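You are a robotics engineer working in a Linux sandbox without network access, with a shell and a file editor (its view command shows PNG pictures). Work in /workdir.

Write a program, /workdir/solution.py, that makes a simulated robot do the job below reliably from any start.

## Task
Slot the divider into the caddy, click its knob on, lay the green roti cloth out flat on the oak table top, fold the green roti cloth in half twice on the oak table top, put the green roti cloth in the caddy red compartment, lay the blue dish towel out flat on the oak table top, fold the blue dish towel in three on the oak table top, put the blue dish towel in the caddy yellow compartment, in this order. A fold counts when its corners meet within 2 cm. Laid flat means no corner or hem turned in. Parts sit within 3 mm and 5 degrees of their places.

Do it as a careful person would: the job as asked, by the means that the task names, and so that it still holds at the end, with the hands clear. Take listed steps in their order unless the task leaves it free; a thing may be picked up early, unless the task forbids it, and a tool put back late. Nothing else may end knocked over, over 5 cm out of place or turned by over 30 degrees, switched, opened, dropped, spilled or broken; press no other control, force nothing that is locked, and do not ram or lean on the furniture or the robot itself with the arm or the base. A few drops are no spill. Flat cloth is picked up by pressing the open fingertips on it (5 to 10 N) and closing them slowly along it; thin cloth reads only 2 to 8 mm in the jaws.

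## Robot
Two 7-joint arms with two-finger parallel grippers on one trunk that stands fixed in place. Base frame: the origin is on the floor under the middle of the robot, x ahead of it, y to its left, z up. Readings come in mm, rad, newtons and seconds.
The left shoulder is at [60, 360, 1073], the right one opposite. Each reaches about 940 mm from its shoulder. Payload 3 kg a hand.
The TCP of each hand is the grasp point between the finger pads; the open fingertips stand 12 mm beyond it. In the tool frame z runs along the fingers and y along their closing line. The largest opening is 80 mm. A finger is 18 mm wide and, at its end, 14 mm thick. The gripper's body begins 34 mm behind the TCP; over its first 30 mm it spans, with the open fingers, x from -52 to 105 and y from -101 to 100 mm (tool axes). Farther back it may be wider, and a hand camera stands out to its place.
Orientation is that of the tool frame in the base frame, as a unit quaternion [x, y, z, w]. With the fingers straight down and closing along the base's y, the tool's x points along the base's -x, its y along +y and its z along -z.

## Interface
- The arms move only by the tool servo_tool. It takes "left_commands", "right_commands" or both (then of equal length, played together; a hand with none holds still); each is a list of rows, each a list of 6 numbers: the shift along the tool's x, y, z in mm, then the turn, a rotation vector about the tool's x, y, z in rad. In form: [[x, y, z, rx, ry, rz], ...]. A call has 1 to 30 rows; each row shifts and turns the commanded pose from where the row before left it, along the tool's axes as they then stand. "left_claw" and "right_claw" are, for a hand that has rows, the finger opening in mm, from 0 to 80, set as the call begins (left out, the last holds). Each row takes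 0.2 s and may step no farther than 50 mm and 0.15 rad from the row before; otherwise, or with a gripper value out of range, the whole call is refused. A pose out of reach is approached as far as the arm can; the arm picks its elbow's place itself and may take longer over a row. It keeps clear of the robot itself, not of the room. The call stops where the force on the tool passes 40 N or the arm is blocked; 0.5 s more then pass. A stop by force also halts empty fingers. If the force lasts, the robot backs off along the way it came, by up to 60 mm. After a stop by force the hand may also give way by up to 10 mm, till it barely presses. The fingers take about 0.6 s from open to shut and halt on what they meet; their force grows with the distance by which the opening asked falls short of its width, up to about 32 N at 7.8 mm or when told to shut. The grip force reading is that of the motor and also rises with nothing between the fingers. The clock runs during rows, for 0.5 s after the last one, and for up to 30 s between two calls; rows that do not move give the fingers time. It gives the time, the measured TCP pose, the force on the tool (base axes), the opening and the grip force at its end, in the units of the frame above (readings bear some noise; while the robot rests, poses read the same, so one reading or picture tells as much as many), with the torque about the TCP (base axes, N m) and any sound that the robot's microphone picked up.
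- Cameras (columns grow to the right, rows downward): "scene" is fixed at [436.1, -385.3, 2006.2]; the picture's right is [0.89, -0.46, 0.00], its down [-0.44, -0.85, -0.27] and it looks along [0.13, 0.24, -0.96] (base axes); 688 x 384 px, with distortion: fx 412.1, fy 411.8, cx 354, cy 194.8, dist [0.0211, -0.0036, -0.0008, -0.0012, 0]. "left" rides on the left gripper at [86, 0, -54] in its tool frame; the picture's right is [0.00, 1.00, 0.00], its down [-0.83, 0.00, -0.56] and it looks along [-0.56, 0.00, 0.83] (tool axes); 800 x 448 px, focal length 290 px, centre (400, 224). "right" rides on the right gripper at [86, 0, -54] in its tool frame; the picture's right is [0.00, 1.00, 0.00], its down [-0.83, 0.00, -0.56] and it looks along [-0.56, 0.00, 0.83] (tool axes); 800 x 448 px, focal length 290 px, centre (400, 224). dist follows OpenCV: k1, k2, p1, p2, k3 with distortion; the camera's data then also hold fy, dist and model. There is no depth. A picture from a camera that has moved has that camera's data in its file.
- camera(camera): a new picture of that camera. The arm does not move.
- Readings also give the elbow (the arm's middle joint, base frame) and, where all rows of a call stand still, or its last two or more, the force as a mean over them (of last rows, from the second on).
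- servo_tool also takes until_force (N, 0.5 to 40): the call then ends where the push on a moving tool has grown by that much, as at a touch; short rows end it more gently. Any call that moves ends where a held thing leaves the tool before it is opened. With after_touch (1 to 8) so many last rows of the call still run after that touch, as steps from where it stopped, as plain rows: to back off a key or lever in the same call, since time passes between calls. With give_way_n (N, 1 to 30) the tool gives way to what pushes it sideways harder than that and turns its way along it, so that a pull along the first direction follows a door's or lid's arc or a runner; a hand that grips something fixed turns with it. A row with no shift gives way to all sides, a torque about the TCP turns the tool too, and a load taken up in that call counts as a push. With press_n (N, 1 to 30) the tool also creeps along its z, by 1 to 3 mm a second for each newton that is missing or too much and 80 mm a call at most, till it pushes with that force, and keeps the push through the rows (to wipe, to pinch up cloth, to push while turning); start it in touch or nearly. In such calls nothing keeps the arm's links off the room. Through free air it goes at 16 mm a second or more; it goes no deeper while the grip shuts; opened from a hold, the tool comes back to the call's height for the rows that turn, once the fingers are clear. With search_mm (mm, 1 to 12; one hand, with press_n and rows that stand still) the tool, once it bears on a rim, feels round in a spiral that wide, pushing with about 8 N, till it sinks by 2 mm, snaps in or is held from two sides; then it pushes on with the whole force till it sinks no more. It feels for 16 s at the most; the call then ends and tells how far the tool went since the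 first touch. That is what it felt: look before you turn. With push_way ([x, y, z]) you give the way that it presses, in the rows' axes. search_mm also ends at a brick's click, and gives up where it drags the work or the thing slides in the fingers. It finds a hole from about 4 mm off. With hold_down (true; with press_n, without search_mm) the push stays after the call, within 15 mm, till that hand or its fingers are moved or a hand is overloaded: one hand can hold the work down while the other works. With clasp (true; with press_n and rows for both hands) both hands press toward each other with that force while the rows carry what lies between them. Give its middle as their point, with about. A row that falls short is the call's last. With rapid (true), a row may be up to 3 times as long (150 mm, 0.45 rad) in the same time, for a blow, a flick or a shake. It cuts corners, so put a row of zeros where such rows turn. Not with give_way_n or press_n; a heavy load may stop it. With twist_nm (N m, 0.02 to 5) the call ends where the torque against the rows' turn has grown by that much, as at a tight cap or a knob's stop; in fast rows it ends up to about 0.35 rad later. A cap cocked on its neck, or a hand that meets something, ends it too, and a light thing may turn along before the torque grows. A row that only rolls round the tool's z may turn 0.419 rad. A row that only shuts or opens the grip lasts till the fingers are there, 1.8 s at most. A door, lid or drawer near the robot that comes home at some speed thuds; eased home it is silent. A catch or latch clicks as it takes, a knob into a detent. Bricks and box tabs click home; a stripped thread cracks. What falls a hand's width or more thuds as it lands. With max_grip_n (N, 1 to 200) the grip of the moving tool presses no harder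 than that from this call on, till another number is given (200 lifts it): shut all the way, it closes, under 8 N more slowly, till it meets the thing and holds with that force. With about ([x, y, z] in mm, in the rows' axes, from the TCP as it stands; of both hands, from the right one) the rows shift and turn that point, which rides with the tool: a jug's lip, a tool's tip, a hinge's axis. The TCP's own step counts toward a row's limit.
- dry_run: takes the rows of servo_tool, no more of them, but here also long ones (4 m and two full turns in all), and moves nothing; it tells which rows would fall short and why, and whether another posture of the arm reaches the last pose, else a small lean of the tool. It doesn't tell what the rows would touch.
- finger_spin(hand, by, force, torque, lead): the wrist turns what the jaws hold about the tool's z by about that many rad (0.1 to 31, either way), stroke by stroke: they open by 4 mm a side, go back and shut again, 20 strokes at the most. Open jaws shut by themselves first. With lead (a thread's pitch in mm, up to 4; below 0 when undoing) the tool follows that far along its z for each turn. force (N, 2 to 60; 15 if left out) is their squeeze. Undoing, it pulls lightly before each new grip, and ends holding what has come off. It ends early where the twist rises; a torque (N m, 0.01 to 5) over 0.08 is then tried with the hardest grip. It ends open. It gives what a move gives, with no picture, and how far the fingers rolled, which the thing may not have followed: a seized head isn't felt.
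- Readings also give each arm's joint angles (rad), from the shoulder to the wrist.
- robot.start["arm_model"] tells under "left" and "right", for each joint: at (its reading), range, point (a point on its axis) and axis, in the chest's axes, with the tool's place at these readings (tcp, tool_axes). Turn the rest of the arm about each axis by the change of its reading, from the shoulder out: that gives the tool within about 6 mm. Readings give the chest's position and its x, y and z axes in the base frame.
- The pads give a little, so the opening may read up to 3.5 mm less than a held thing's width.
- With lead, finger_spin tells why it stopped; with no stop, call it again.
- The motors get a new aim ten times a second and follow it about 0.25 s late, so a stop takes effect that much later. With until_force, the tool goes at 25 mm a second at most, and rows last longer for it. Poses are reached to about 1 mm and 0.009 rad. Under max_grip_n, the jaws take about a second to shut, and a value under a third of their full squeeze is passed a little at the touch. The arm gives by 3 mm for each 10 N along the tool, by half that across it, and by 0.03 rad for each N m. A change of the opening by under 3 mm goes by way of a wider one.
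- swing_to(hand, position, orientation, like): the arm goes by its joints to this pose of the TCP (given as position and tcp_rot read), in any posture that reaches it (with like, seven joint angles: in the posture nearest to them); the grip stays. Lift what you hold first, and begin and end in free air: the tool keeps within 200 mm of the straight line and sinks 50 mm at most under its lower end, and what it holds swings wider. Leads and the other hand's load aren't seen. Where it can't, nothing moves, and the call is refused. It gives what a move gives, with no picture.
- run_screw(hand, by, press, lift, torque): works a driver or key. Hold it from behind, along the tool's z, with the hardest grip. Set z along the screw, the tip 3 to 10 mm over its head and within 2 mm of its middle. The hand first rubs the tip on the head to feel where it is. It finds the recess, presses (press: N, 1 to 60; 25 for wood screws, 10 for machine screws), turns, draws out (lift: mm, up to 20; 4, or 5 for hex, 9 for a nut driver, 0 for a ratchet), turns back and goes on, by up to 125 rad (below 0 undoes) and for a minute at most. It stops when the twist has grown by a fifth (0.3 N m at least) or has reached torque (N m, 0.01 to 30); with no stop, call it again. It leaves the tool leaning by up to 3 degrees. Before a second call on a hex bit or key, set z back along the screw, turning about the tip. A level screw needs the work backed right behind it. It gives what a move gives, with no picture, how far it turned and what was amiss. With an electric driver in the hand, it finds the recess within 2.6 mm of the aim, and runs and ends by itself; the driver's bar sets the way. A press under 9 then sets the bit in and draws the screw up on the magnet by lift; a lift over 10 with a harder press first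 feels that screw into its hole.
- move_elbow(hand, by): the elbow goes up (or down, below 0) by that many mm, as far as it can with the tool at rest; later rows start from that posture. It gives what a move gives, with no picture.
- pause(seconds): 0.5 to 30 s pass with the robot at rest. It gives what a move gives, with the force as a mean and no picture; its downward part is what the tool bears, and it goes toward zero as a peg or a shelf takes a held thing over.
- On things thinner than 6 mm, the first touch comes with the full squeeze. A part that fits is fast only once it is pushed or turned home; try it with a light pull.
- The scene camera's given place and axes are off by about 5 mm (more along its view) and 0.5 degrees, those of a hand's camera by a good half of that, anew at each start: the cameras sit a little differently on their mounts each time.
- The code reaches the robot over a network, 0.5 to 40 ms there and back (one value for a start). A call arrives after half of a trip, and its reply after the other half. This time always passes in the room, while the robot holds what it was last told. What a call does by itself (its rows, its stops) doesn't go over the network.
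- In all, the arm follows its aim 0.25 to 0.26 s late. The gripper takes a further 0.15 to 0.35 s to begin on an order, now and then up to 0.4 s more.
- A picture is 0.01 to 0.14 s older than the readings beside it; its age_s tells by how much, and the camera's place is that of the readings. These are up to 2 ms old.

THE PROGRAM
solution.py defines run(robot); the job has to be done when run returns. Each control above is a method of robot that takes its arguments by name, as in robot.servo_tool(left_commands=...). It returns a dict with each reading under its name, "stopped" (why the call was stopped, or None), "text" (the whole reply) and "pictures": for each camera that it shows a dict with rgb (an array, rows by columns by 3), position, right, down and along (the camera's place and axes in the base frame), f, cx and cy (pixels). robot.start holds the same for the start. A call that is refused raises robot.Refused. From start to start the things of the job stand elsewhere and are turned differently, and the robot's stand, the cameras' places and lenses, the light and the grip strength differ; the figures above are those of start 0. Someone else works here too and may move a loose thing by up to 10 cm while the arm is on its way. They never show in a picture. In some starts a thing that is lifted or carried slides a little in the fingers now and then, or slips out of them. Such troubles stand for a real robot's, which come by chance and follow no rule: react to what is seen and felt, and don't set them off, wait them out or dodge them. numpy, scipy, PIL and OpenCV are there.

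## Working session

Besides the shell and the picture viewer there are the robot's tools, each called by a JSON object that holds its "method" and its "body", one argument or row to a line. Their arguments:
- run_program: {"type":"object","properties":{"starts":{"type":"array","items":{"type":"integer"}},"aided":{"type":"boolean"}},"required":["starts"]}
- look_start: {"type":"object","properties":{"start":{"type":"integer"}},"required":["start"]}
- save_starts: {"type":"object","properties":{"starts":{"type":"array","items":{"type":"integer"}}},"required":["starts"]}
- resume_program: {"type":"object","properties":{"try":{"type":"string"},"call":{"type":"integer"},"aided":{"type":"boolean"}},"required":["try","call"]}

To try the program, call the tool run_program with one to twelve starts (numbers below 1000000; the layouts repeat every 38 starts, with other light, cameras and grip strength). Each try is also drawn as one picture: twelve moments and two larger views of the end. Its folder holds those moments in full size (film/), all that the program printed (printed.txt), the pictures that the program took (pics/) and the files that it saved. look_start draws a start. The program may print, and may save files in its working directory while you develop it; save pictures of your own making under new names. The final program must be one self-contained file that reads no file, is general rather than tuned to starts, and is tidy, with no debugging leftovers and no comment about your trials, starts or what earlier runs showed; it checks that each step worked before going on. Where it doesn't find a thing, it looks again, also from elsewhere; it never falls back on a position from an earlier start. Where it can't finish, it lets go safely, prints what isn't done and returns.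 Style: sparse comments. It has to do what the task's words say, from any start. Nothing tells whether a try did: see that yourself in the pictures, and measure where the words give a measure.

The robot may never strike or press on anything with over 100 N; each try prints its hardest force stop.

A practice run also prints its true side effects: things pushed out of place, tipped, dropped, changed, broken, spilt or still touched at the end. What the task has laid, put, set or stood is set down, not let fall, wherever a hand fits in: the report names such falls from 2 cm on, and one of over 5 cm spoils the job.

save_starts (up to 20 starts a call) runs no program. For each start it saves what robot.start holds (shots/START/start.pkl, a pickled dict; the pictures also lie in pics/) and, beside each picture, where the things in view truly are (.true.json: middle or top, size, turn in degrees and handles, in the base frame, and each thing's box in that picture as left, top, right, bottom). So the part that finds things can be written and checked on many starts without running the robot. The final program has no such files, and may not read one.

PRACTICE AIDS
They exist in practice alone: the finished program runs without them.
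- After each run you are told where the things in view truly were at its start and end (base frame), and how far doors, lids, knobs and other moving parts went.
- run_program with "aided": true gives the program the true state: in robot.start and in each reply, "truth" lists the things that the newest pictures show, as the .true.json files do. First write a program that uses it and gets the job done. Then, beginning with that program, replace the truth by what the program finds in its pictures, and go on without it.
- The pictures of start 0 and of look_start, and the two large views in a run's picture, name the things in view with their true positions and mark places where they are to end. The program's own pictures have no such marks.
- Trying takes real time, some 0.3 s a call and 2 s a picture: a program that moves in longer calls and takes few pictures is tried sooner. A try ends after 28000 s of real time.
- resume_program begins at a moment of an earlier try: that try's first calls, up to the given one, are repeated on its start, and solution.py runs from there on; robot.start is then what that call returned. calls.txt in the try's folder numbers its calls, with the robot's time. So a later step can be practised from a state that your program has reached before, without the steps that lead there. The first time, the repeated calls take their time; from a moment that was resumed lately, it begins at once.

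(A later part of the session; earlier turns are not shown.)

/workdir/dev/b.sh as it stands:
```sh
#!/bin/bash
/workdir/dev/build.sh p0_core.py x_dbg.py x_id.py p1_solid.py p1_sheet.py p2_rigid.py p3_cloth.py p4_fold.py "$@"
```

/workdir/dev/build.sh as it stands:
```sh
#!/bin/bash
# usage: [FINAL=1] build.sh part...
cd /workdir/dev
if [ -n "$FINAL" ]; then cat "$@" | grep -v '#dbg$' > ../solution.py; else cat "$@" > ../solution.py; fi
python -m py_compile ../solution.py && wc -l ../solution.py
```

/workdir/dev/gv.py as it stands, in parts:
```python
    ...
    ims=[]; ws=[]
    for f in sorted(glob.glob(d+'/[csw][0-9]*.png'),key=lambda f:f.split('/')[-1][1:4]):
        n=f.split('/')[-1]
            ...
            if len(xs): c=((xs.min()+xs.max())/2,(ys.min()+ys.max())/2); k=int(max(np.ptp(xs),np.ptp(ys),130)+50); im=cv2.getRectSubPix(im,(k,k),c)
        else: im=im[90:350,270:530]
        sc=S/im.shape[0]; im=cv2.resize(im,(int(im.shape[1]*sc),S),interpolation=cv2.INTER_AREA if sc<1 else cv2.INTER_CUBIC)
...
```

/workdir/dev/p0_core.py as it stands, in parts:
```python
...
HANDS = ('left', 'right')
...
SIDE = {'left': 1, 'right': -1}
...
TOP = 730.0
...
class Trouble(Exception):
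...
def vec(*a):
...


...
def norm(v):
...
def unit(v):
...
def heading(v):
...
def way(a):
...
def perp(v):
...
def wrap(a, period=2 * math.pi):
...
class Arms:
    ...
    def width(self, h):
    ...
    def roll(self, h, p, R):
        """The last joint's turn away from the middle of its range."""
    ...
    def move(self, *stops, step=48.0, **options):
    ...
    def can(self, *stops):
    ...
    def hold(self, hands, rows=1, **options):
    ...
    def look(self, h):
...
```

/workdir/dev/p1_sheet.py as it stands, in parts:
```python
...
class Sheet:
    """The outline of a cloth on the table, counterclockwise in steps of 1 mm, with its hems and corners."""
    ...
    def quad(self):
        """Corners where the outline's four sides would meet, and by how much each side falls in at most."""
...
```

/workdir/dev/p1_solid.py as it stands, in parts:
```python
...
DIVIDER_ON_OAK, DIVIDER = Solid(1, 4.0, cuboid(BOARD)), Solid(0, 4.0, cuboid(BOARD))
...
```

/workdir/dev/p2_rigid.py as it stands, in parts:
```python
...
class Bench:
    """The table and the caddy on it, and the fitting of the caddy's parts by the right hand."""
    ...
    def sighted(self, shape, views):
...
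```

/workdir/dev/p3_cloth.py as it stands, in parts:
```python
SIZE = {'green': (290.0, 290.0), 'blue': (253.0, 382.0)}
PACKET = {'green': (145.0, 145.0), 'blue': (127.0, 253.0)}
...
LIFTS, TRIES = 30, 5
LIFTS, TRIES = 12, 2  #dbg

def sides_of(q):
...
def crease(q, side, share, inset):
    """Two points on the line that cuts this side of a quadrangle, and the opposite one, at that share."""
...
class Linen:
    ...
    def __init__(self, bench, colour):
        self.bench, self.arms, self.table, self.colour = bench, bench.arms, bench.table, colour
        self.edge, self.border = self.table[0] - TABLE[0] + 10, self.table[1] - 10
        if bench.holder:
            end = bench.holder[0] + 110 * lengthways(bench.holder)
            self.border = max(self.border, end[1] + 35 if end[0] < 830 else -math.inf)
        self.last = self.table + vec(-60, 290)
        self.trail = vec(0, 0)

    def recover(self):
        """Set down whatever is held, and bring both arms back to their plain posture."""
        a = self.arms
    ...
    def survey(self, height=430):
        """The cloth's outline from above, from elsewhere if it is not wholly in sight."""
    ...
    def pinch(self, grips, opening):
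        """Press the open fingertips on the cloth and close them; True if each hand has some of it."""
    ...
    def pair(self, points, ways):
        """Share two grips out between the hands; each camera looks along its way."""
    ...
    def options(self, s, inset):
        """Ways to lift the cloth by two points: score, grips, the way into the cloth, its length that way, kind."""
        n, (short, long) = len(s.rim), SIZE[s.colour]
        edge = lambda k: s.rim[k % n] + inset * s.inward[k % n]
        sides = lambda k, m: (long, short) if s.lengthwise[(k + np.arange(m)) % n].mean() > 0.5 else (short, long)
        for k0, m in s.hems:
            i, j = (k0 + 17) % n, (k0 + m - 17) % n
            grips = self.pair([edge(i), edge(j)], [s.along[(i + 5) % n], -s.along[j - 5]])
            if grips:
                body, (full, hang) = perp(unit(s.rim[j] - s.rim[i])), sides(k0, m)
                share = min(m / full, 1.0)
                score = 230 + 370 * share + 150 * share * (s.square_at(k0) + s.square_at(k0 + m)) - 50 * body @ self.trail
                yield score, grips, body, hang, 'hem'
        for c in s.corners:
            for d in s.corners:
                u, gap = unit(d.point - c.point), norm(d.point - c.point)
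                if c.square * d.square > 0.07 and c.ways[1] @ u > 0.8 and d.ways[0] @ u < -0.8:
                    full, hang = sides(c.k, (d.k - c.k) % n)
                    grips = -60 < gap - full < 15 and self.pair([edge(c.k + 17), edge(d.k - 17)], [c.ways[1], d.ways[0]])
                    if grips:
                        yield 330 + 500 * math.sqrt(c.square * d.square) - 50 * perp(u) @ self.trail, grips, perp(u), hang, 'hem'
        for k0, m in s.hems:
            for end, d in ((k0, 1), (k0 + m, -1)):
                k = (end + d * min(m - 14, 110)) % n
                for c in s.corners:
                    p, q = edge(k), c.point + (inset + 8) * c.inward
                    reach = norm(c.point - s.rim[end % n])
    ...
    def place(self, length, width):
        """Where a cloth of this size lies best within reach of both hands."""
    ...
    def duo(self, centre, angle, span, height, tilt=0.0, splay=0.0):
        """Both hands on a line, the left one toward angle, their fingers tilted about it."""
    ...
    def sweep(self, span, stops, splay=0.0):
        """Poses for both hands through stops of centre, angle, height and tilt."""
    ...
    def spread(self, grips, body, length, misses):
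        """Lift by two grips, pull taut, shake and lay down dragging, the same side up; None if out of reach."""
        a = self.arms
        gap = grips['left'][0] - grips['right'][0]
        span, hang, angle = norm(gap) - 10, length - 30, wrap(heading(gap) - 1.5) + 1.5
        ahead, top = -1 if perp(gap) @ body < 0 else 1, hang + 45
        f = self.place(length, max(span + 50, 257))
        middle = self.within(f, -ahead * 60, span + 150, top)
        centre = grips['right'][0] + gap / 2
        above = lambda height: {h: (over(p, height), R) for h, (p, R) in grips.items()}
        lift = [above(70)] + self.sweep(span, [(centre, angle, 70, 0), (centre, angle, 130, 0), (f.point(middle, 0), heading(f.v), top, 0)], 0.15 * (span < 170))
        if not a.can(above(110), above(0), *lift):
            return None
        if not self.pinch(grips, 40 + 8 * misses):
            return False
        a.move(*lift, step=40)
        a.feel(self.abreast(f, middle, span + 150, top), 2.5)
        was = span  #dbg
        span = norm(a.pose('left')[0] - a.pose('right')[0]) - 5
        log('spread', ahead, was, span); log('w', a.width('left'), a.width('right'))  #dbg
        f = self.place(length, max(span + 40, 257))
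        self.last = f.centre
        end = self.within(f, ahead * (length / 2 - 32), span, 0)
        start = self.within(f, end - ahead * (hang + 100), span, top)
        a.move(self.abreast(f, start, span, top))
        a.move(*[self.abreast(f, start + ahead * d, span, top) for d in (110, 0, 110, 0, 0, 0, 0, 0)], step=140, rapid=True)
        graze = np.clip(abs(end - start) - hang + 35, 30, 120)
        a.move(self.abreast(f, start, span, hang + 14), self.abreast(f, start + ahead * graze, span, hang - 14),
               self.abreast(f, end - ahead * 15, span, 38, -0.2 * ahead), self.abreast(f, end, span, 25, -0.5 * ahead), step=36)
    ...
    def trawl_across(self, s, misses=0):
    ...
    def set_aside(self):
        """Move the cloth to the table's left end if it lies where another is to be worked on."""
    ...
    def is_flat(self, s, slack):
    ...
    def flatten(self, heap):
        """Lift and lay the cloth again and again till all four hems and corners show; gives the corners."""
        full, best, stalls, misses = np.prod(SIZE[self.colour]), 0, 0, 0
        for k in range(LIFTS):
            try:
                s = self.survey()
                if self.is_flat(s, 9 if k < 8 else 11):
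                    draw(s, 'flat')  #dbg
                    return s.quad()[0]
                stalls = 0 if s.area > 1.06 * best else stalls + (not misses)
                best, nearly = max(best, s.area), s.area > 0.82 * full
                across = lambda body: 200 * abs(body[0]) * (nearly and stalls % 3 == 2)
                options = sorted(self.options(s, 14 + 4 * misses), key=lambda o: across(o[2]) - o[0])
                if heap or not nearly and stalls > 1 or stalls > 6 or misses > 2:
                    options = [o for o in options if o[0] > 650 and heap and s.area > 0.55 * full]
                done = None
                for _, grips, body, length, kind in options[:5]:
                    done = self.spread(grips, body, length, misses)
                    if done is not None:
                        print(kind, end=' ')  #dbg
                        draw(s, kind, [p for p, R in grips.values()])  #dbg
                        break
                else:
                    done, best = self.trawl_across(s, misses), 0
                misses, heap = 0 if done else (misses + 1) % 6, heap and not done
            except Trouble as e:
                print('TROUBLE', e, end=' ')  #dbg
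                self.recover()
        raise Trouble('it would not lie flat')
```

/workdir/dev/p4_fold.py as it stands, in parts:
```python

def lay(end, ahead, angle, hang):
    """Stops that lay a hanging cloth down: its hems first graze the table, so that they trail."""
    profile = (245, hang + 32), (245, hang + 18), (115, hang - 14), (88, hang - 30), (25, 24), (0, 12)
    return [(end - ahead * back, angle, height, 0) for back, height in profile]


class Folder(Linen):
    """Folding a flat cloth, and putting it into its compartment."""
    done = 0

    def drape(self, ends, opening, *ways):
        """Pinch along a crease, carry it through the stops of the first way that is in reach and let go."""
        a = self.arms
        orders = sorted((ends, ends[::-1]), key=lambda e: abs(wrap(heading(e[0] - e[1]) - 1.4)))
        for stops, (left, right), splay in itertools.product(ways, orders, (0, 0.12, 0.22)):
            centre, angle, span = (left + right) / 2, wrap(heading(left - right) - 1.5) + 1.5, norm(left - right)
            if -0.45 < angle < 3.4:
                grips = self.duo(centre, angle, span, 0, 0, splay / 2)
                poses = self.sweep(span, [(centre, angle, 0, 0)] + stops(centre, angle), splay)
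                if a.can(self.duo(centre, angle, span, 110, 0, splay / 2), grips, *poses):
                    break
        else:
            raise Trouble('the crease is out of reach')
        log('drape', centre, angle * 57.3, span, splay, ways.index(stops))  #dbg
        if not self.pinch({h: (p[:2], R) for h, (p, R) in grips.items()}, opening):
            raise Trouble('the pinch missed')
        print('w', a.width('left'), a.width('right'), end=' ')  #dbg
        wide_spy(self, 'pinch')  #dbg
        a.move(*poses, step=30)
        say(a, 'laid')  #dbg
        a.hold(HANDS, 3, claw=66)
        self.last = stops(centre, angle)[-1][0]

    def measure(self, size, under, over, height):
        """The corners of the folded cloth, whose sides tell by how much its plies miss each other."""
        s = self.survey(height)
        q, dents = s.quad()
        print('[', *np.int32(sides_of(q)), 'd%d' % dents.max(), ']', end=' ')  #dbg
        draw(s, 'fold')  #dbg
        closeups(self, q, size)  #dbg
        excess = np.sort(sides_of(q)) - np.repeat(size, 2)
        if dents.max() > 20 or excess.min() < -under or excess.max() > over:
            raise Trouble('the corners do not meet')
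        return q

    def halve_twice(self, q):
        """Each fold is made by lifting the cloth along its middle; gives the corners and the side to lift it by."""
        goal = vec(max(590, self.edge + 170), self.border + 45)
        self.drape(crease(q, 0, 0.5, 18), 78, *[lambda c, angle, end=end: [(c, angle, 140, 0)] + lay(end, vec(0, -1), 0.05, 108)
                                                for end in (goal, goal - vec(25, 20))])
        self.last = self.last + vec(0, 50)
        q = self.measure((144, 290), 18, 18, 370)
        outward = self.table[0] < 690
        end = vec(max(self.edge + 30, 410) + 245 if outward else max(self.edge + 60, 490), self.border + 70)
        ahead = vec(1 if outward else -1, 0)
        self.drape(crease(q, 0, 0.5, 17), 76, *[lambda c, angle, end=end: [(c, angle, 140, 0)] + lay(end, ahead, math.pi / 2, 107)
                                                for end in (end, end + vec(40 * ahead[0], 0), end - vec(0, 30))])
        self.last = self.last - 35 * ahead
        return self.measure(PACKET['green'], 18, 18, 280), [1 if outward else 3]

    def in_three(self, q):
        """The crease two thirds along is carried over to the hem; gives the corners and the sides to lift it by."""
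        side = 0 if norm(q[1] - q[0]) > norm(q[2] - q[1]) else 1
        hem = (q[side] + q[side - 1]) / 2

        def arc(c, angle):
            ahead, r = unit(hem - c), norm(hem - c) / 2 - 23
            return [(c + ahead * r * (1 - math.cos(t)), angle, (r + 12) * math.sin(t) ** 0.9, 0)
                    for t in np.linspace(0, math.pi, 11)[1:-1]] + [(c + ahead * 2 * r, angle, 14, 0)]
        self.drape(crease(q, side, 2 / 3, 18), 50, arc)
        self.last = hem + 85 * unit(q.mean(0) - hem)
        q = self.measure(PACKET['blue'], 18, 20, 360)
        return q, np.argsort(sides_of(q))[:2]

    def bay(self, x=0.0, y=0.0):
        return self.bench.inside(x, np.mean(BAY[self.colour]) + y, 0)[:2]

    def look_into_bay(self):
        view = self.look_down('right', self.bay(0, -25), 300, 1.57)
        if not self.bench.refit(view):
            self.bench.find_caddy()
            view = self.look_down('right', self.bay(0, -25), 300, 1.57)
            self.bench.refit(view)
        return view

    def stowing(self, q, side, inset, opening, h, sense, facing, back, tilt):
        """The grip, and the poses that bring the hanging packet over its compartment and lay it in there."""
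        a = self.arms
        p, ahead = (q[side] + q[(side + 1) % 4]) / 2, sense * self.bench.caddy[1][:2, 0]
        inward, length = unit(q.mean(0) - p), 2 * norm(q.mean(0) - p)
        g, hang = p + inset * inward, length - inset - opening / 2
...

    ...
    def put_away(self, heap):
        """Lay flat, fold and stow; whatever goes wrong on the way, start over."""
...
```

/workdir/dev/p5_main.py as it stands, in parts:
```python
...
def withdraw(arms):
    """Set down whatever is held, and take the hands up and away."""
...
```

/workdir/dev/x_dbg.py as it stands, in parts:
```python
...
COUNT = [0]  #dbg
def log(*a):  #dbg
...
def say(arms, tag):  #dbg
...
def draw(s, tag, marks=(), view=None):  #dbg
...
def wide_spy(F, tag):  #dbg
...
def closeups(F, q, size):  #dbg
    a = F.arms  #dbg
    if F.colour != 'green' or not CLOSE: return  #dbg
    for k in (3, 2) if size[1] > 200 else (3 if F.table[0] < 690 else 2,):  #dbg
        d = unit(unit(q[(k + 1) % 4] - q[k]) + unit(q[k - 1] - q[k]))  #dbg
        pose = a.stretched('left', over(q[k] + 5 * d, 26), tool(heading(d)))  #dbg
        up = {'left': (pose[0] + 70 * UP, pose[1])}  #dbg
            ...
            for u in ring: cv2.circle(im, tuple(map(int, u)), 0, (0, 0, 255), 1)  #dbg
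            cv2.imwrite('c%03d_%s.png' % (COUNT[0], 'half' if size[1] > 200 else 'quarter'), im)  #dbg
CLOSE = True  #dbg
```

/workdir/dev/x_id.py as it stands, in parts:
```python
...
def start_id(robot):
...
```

```bash
cd /workdir/dev; python - <<'E'
def sub(f, a, b):
    s=open(f).read(); assert s.count(a)==1,(f,a,s.count(a)); open(f,'w').write(s.replace(a,b))
f='p4_fold.py'; s=open(f).read()
i,j=s.index('def lay(end'),s.index('    def bay(self')
new='''class Folder(Linen):
    """Folding a flat cloth, and putting it into its compartment."""
    done = 0

    def lift(self, plans, opening):
        """Pinch at the two points of the first plan whose stops are in reach; gives the stops and how the hands stand."""
        a = self.arms
        for ends, route in plans:
            orders = sorted((ends, ends[::-1]), key=lambda e: abs(wrap(heading(e[0] - e[1]) - 1.4)))
            for (left, right), splay in itertools.product(orders, (0, 0.12, 0.22)):
                centre, angle, span = (left + right) / 2, wrap(heading(left - right) - 1.5) + 1.5, norm(left - right)
                if not -0.45 < angle < 3.4:
                    continue
                grips, stops = self.duo(centre, angle, span, 0, 0, splay / 2), [(centre, angle, 0, 0)] + route(centre, angle)
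                if a.can(self.duo(centre, angle, span, 110, 0, splay / 2), grips, *self.sweep(span, stops, splay)):
                    log('lift', centre, angle * 57.3, span, splay)  #dbg
                    if not self.pinch({h: (p[:2], R) for h, (p, R) in grips.items()}, opening):
                        raise Trouble('the pinch missed')
                    print('w', a.width('left'), a.width('right'), end=' ')  #dbg
                    wide_spy(self, 'pinch')  #dbg
                    return stops, span, splay
        raise Trouble('it is out of reach')

    def measure(self, size, under, over, height):
        """The corners of the folded cloth, whose sides tell by how much its plies miss each other."""
        s = self.survey(height)
        q, dents = s.quad()
        print('[', *np.int32(sides_of(q)), 'd%d' % dents.max(), ']', end=' ')  #dbg
        draw(s, 'fold')  #dbg
        closeups(self, q, size)  #dbg
        excess = np.sort(sides_of(q)) - np.repeat(size, 2)
        if dents.max() > 20 or excess.min() < -under or excess.max() > over:
            raise Trouble('the corners do not meet')
        return q

    def free_corner(self, h, guess, along, across):
        """Where the hem and the side meet near guess; the cloth lies toward along and across from there."""
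        s = Sheet(self.arms.look(h), self.colour, guess - 85, guess + 85, TOP + 2)
        if s.area:
            draw(s, 'free' + h[0], [guess])  #dbg
            axes = np.array([along, across])
            cells = (s.lo + np.argwhere(s.mask)[:, ::-1] - guess) @ axes.T
            found = np.percentile(cells, 1, axis=0)
            for k in (0, 1, 0):
                strip = cells[abs(cells[:, 1 - k] - found[1 - k] - 36) < 12, k]
                found[k] = np.percentile(strip, 1) if len(strip) > 200 else math.inf
            if abs(found).max() < 50:
                print('%d,%d' % tuple(found), end=' ')  #dbg
                return guess + found @ axes
        print('UNSEEN', end=' ')  #dbg
        return guess

    def halve(self, q, sides, middle, bearing, margin, inset, opening):
        """Hang the cloth up by one side, lay its lower half down, turn back and lay the held corners on the free ones.

        The hands stand along bearing for it; gives the way from the corners to the new crease."""
        a, half = self.arms, SIZE[self.colour][0] / 2
        tab = inset + opening / 2
        hang = 2 * half - tab
        facing = lambda centre, angle: np.sign(perp(way(angle)) @ (q.mean(0) - centre))

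        def back(hem, angle, sense):
            arc = (-0.04, 1.05, 0), (0.29, 0.88, 0), (0.61, 0.58, 0.1), (0.83, 0.36, 0.25)
            stops = [(half - 2 - x * (half - tab), z * (half - tab), tilt) for x, z, tilt in arc] + [(tab - 2, 25, 0.5)]
            return [(hem + x * sense * perp(way(angle)), angle, z, -sense * tilt) for x, z, tilt in stops]

        def route(centre, angle):
            sense, inward = facing(centre, angle), unit(q.mean(0) - centre)
            out = sense * perp(way(bearing))
            hem = middle - out * half / 2
            up = [(centre + x * inward, angle, z, 0) for x, z in ((20, 70), (110, hang + 45))]
            down = [(hem + x * out, bearing, hang + z, 0) for x, z in ((-105, 45), (-105, 16), (20, -14), (125, -119))]
            return up + down + back(hem, bearing, sense)
        plans = [(crease(q, k - 1, 1 - inset / (2 * half), margin), route) for k in sides]
        stops, span, splay = self.lift(plans, opening)
        sense, span = facing(*stops[0][:2]), span - 2
        out = sense * perp(way(bearing))
        a.move(*self.sweep(span, stops[:4], splay), step=32)
        a.hold(HANDS, 3)
        spy(self, 'hang')  #dbg
        a.move(*self.sweep(span, stops[3:7], splay), step=32)
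        reach = max(margin, 14) + span / 2
        left, right = (self.free_corner(h, middle - out * half / 2 + SIDE[h] * reach * way(bearing), out, -SIDE[h] * way(bearing)) for h in HANDS)
        a.move(*self.sweep(span, stops[6:7] + back((left + right) / 2, heading(left - right), sense), splay), step=24)
        say(a, 'laid')  #dbg
        spy(self, 'laid')  #dbg
        a.hold(HANDS, 2, claw=56)
        self.last = (left + right) / 2 + out * half / 2
        return out

    def halve_twice(self, q):
        """Gives the corners of the packet and the side to lift it by."""
        self.halve(q, (1, 0, 3, 2), vec(max(590, self.edge + 170), self.border + 80), 0.05, self.margin, 14, 40)
        q = self.measure((144, 290), 18, 18, 370)
        near = self.edge < 360
        out = self.halve(q, (3, 1) if near else (1, 3), vec(max(self.edge + 210, 575) if near else 575, self.border + 70), math.pi / 2, 14, 16, 44)
        q = self.measure(PACKET['green'], 18, 18, 280)
        return q, [np.argmax((q + np.roll(q, -1, 0)) @ out)]

    def in_three(self, q):
        """The crease two thirds along is carried over to the hem; gives the corners and the sides to lift it by."""
        side = 0 if norm(q[1] - q[0]) > norm(q[2] - q[1]) else 1
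        hem = (q[side] + q[side - 1]) / 2

        def arc(c, angle):
            ahead, r = unit(hem - c), norm(hem - c) / 2 - 23
            return [(c + ahead * r * (1 - math.cos(t)), angle, (r + 12) * math.sin(t) ** 0.9, 0)
                    for t in np.linspace(0, math.pi, 11)[1:-1]] + [(c + ahead * 2 * r, angle, 14, 0)]
        stops, span, splay = self.lift([(crease(q, side, 2 / 3, 18), arc)], 50)
        self.arms.move(*self.sweep(span, stops, splay), step=26)
        self.arms.hold(HANDS, 3, claw=66)
        self.last = hem + 85 * unit(q.mean(0) - hem)
        q = self.measure(PACKET['blue'], 18, 20, 360)
        return q, np.argsort(sides_of(q))[:2]

'''
open(f,'w').write(s[:i]+new+s[j:])
f='p3_cloth.py'
sub(f,"            i, j = (k0 + 17) % n, (k0 + m - 17) % n\n","            i, j = (k0 + margin(m)) % n, (k0 + m - margin(m)) % n\n")
sub(f,"        sides = lambda k, m:","        margin = lambda span: int(np.clip(span / 2 - 95, 17, self.margin))\n        sides = lambda k, m:")
sub(f,"self.pair([edge(c.k + 17), edge(d.k - 17)]","self.pair([edge(c.k + margin(gap)), edge(d.k - margin(gap))]")
sub(f,"        self.trail = vec(0, 0)\n\n    def recover","        self.trail = vec(0, 0)\n        self.margin = 38\n\n    def recover")
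sub(f,"f = self.place(length, max(span + 50, 257))","f = self.place(length, np.clip(span + 95, 257, SIZE[self.colour][1]))")
sub(f,"f = self.place(length, max(span + 40, 257))","f = self.place(length, np.clip(span + 85, 257, SIZE[self.colour][1]))")
sub(f,"LIFTS, TRIES = 12, 2","LIFTS, TRIES = 7, 1")
sub(f,"        raise Trouble('it would not lie flat')","        s = self.survey()  #dbg\n        if self.is_flat(s, 16): draw(s, 'flat'); return s.quad()[0]  #dbg\n        raise Trouble('it would not lie flat')")
s=open('x_dbg.py').read()
s=s.replace("for k in (3, 2) if size[1] > 200 else (3 if F.table[0] < 690 else 2,):","for k in np.argsort(q @ F.out)[:2] if size[1] > 200 else [np.argmin(q @ (F.out + F.out1 * F.flip))]:")
s=s.replace("    if F.colour != 'green' or not CLOSE: return  #dbg\n","    if F.colour != 'green' or not CLOSE: return  #dbg\n    if size[1] > 200: F.out1 = F.out  #dbg\n    F.flip = 1  #dbg\n")
s+='''def spy(F, tag):  #dbg
    for h in HANDS:  #dbg
        COUNT[0] += 1; im = F.arms.look(h).rgb[::-1, ::-1, ::-1]  #dbg
        cv2.imwrite('p%03d_%s_%s.png' % (COUNT[0], tag, h[0]), np.clip(im * (210 / np.percentile(im, 98)), 0, 255).astype(np.uint8))  #dbg
'''
s=s.replace("cv2.imwrite('c%03d_%s.png' % (COUNT[0], 'half' if size[1] > 200 else 'quarter'), im)","cv2.imwrite('c%03d_%s.png' % (COUNT[0], 'half' if size[1] > 200 else 'quarter'), im[::-1, ::-1])")
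open('x_dbg.py','w').write(s)
sub('p4_fold.py',"        self.last = (left + right) / 2 + out * half / 2\n","        self.last = (left + right) / 2 + out * half / 2\n        self.out = out  #dbg\n")
sub('gv.py',"else: im=im[90:350,270:530]","elif n[0]=='p': im=im[0:448,176:624]\n        else: im=im[10:230,290:510]")
sub('gv.py',"[csw][0-9]","[cswp][0-9]")
E
cat > x16.py <<'E'


def run(robot):
    a = Arms(robot); b = Bench(a); b.survey()
    b.holder = b.sighted(DIVIDER_ON_OAK, b.views)
    sid = start_id(robot)
    G, B = Folder(b, 'green'), Folder(b, 'blue')
    G.margin = B.margin = MARGIN.get(sid, 38)
    try:
        if sid in TOWEL:
            G.set_aside()
            B.put_away(True)
        else:
            G.trawl_across(G.survey())
            B.set_aside()
            G.put_away(False)
    except Trouble as e:
        print('TROUBLE', e)
    withdraw(a)
TOWEL = (26, 13, 29)
MARGIN = {12: 17, 14: 17}
E
cat p5_main.py | sed -n '/^STEPS/,/^def run/p' | head -n -1 > x_w.py; ./b.sh x_w.py x16.py; cat mock.py; ls ../runs/018_start11 | head -30
```

```text
1546 ../solution.py
import sys, os, pickle, json, glob, numpy as np, importlib.util
from scipy.spatial.transform import Rotation as Rot
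class Refused(Exception): pass
class Mock:
    Refused = Refused
    def __init__(s, sid, views):
        s.start = pickle.load(open(f'/workdir/shots/{sid}/start.pkl','rb'))
        T={}
        for c in ['scene','left','right']:
            for t in json.load(open(f'/workdir/shots/{sid}/pics/000_{c}.true.json'))['things']: T.setdefault(t['name'],t)
        s.start['truth']=list(T.values())
        s.r={k:v for k,v in s.start.items() if k not in('pictures','truth')}
        s.r['stopped']=None; s.r['text']=''
        s.views=views; s.k=0
    def servo_tool(s, **kw):
        n=0
        for h in('left','right'):
            rows=kw.get(h+'_commands')
            if not rows: continue
            assert 1<=len(rows)<=30 and n in (0,len(rows)); n=len(rows)
            p=np.array(s.r[h+'_position']); R=Rot.from_quat(s.r[h+'_tcp_rot'])
            k=3 if kw.get('rapid') else 1
            for r in rows:
                assert np.linalg.norm(r[:3])<=50*k and np.linalg.norm(r[3:])<=0.15*k, r
                p=p+R.apply(r[:3]); R=R*Rot.from_rotvec(r[3:])
            s.r[h+'_position']=p.tolist(); s.r[h+'_tcp_rot']=R.as_quat().tolist()
            if h+'_claw' in kw: s.r[h+'_width']=max(3.3,kw[h+'_claw'])
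        s.r['clock']+=0.2*n+0.5
        return dict(s.r)
    def dry_run(s, **kw):
        assert all(len(v)<=30 for v in kw.values())
        return {'text':''}
    def swing_to(s, hand, position, orientation, like):
        s.r[hand+'_position']=position; s.r[hand+'_tcp_rot']=orientation
        return dict(s.r)
    def camera(s, camera):
        import inspect
        names=[f.function for f in inspect.stack()[:4]]
        if 'survey' in names: s.k+=1
        d=pickle.load(open(s.views[(s.k-1)%len(s.views)],'rb'))[0]
        p,A=d['told']
        return {'pictures':{camera:dict(rgb=d['rgb'],position=p,right=A[:,0],down=A[:,1],along=A[:,2],f=d['f'],cx=400,cy=224)}}
if __name__=='__main__':
    os.makedirs('/tmp/mock',exist_ok=True); os.chdir('/tmp/mock')
    spec=importlib.util.spec_from_file_location('sol','/workdir/solution.py'); m=importlib.util.module_from_spec(spec); spec.loader.exec_module(m)
    for a in sys.argv[1:]:
        sid=int(a.split('start')[1])
        r=Mock(sid,sorted(glob.glob(f'/workdir/runs/{a}/v*.pkl')))
        print('==',a); m.run(r); print('clock',r.r['clock'])
c012_near.pkl
c012_near.png
calls.txt
film
film.png
k001_right.pkl
k002_left.pkl
k003_left.pkl
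k004_right.pkl
k005_left.pkl
k006_right.pkl
k007_right.pkl
k008_right.pkl
k009_left.pkl
k010_left.pkl
k011_left.pkl
k012_right.pkl
k013_right.pkl
k014_left.pkl
k015_right.pkl
k016_left.pkl
k017_left.pkl
k018_left.pkl
k019_left.pkl
k020_left.pkl
k021_left.pkl
k022_left.pkl
k023_left.pkl
k024_left.pkl
k025_left.pkl
```

```bash
cd /workdir; ls; wc -l dev/*.py; cat dev/b.sh
```

```text
__pycache__
dev
lab
pics
runs
shots
solution.py
start0
view
    18 dev/after.py
    11 dev/crop.py
    36 dev/gv.py
    37 dev/lab.py
   126 dev/labfn.py
    19 dev/labv.py
    49 dev/mock.py
    26 dev/mock2.py
    17 dev/mos.py
   272 dev/old_p3_v1.py
   313 dev/old_p3_v2.py
   336 dev/old_p3_v3.py
   136 dev/old_p4_v1.py
   275 dev/p0_core.py
   102 dev/p1_sheet.py
   198 dev/p1_solid.py
   296 dev/p2_rigid.py
   344 dev/p3_cloth.py
   217 dev/p4_fold.py
    33 dev/p5_main.py
    12 dev/seq.py
    16 dev/summ.py
    23 dev/t_col.py
    17 dev/t_land.py
    25 dev/t_lib.py
     9 dev/t_quad.py
    18 dev/x1.py
    38 dev/x10.py
   139 dev/x11.py
    15 dev/x12.py
    52 dev/x13.py
     9 dev/x14.py
    19 dev/x15.py
    21 dev/x16.py
    49 dev/x2.py
    70 dev/x3.py
   222 dev/x4.py
   130 dev/x5.py
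    44 dev/x6.py
    94 dev/x7.py
   174 dev/x8.py
   228 dev/x9.py
    89 dev/x_base.py
    71 dev/x_dbg.py
     8 dev/x_id.py
    52 dev/x_ops.py
   125 dev/x_sheet.py
    14 dev/x_w.py
  4644 total
#!/bin/bash
/workdir/dev/build.sh p0_core.py x_dbg.py x_id.py p1_solid.py p1_sheet.py p2_rigid.py p3_cloth.py p4_fold.py "$@"
```

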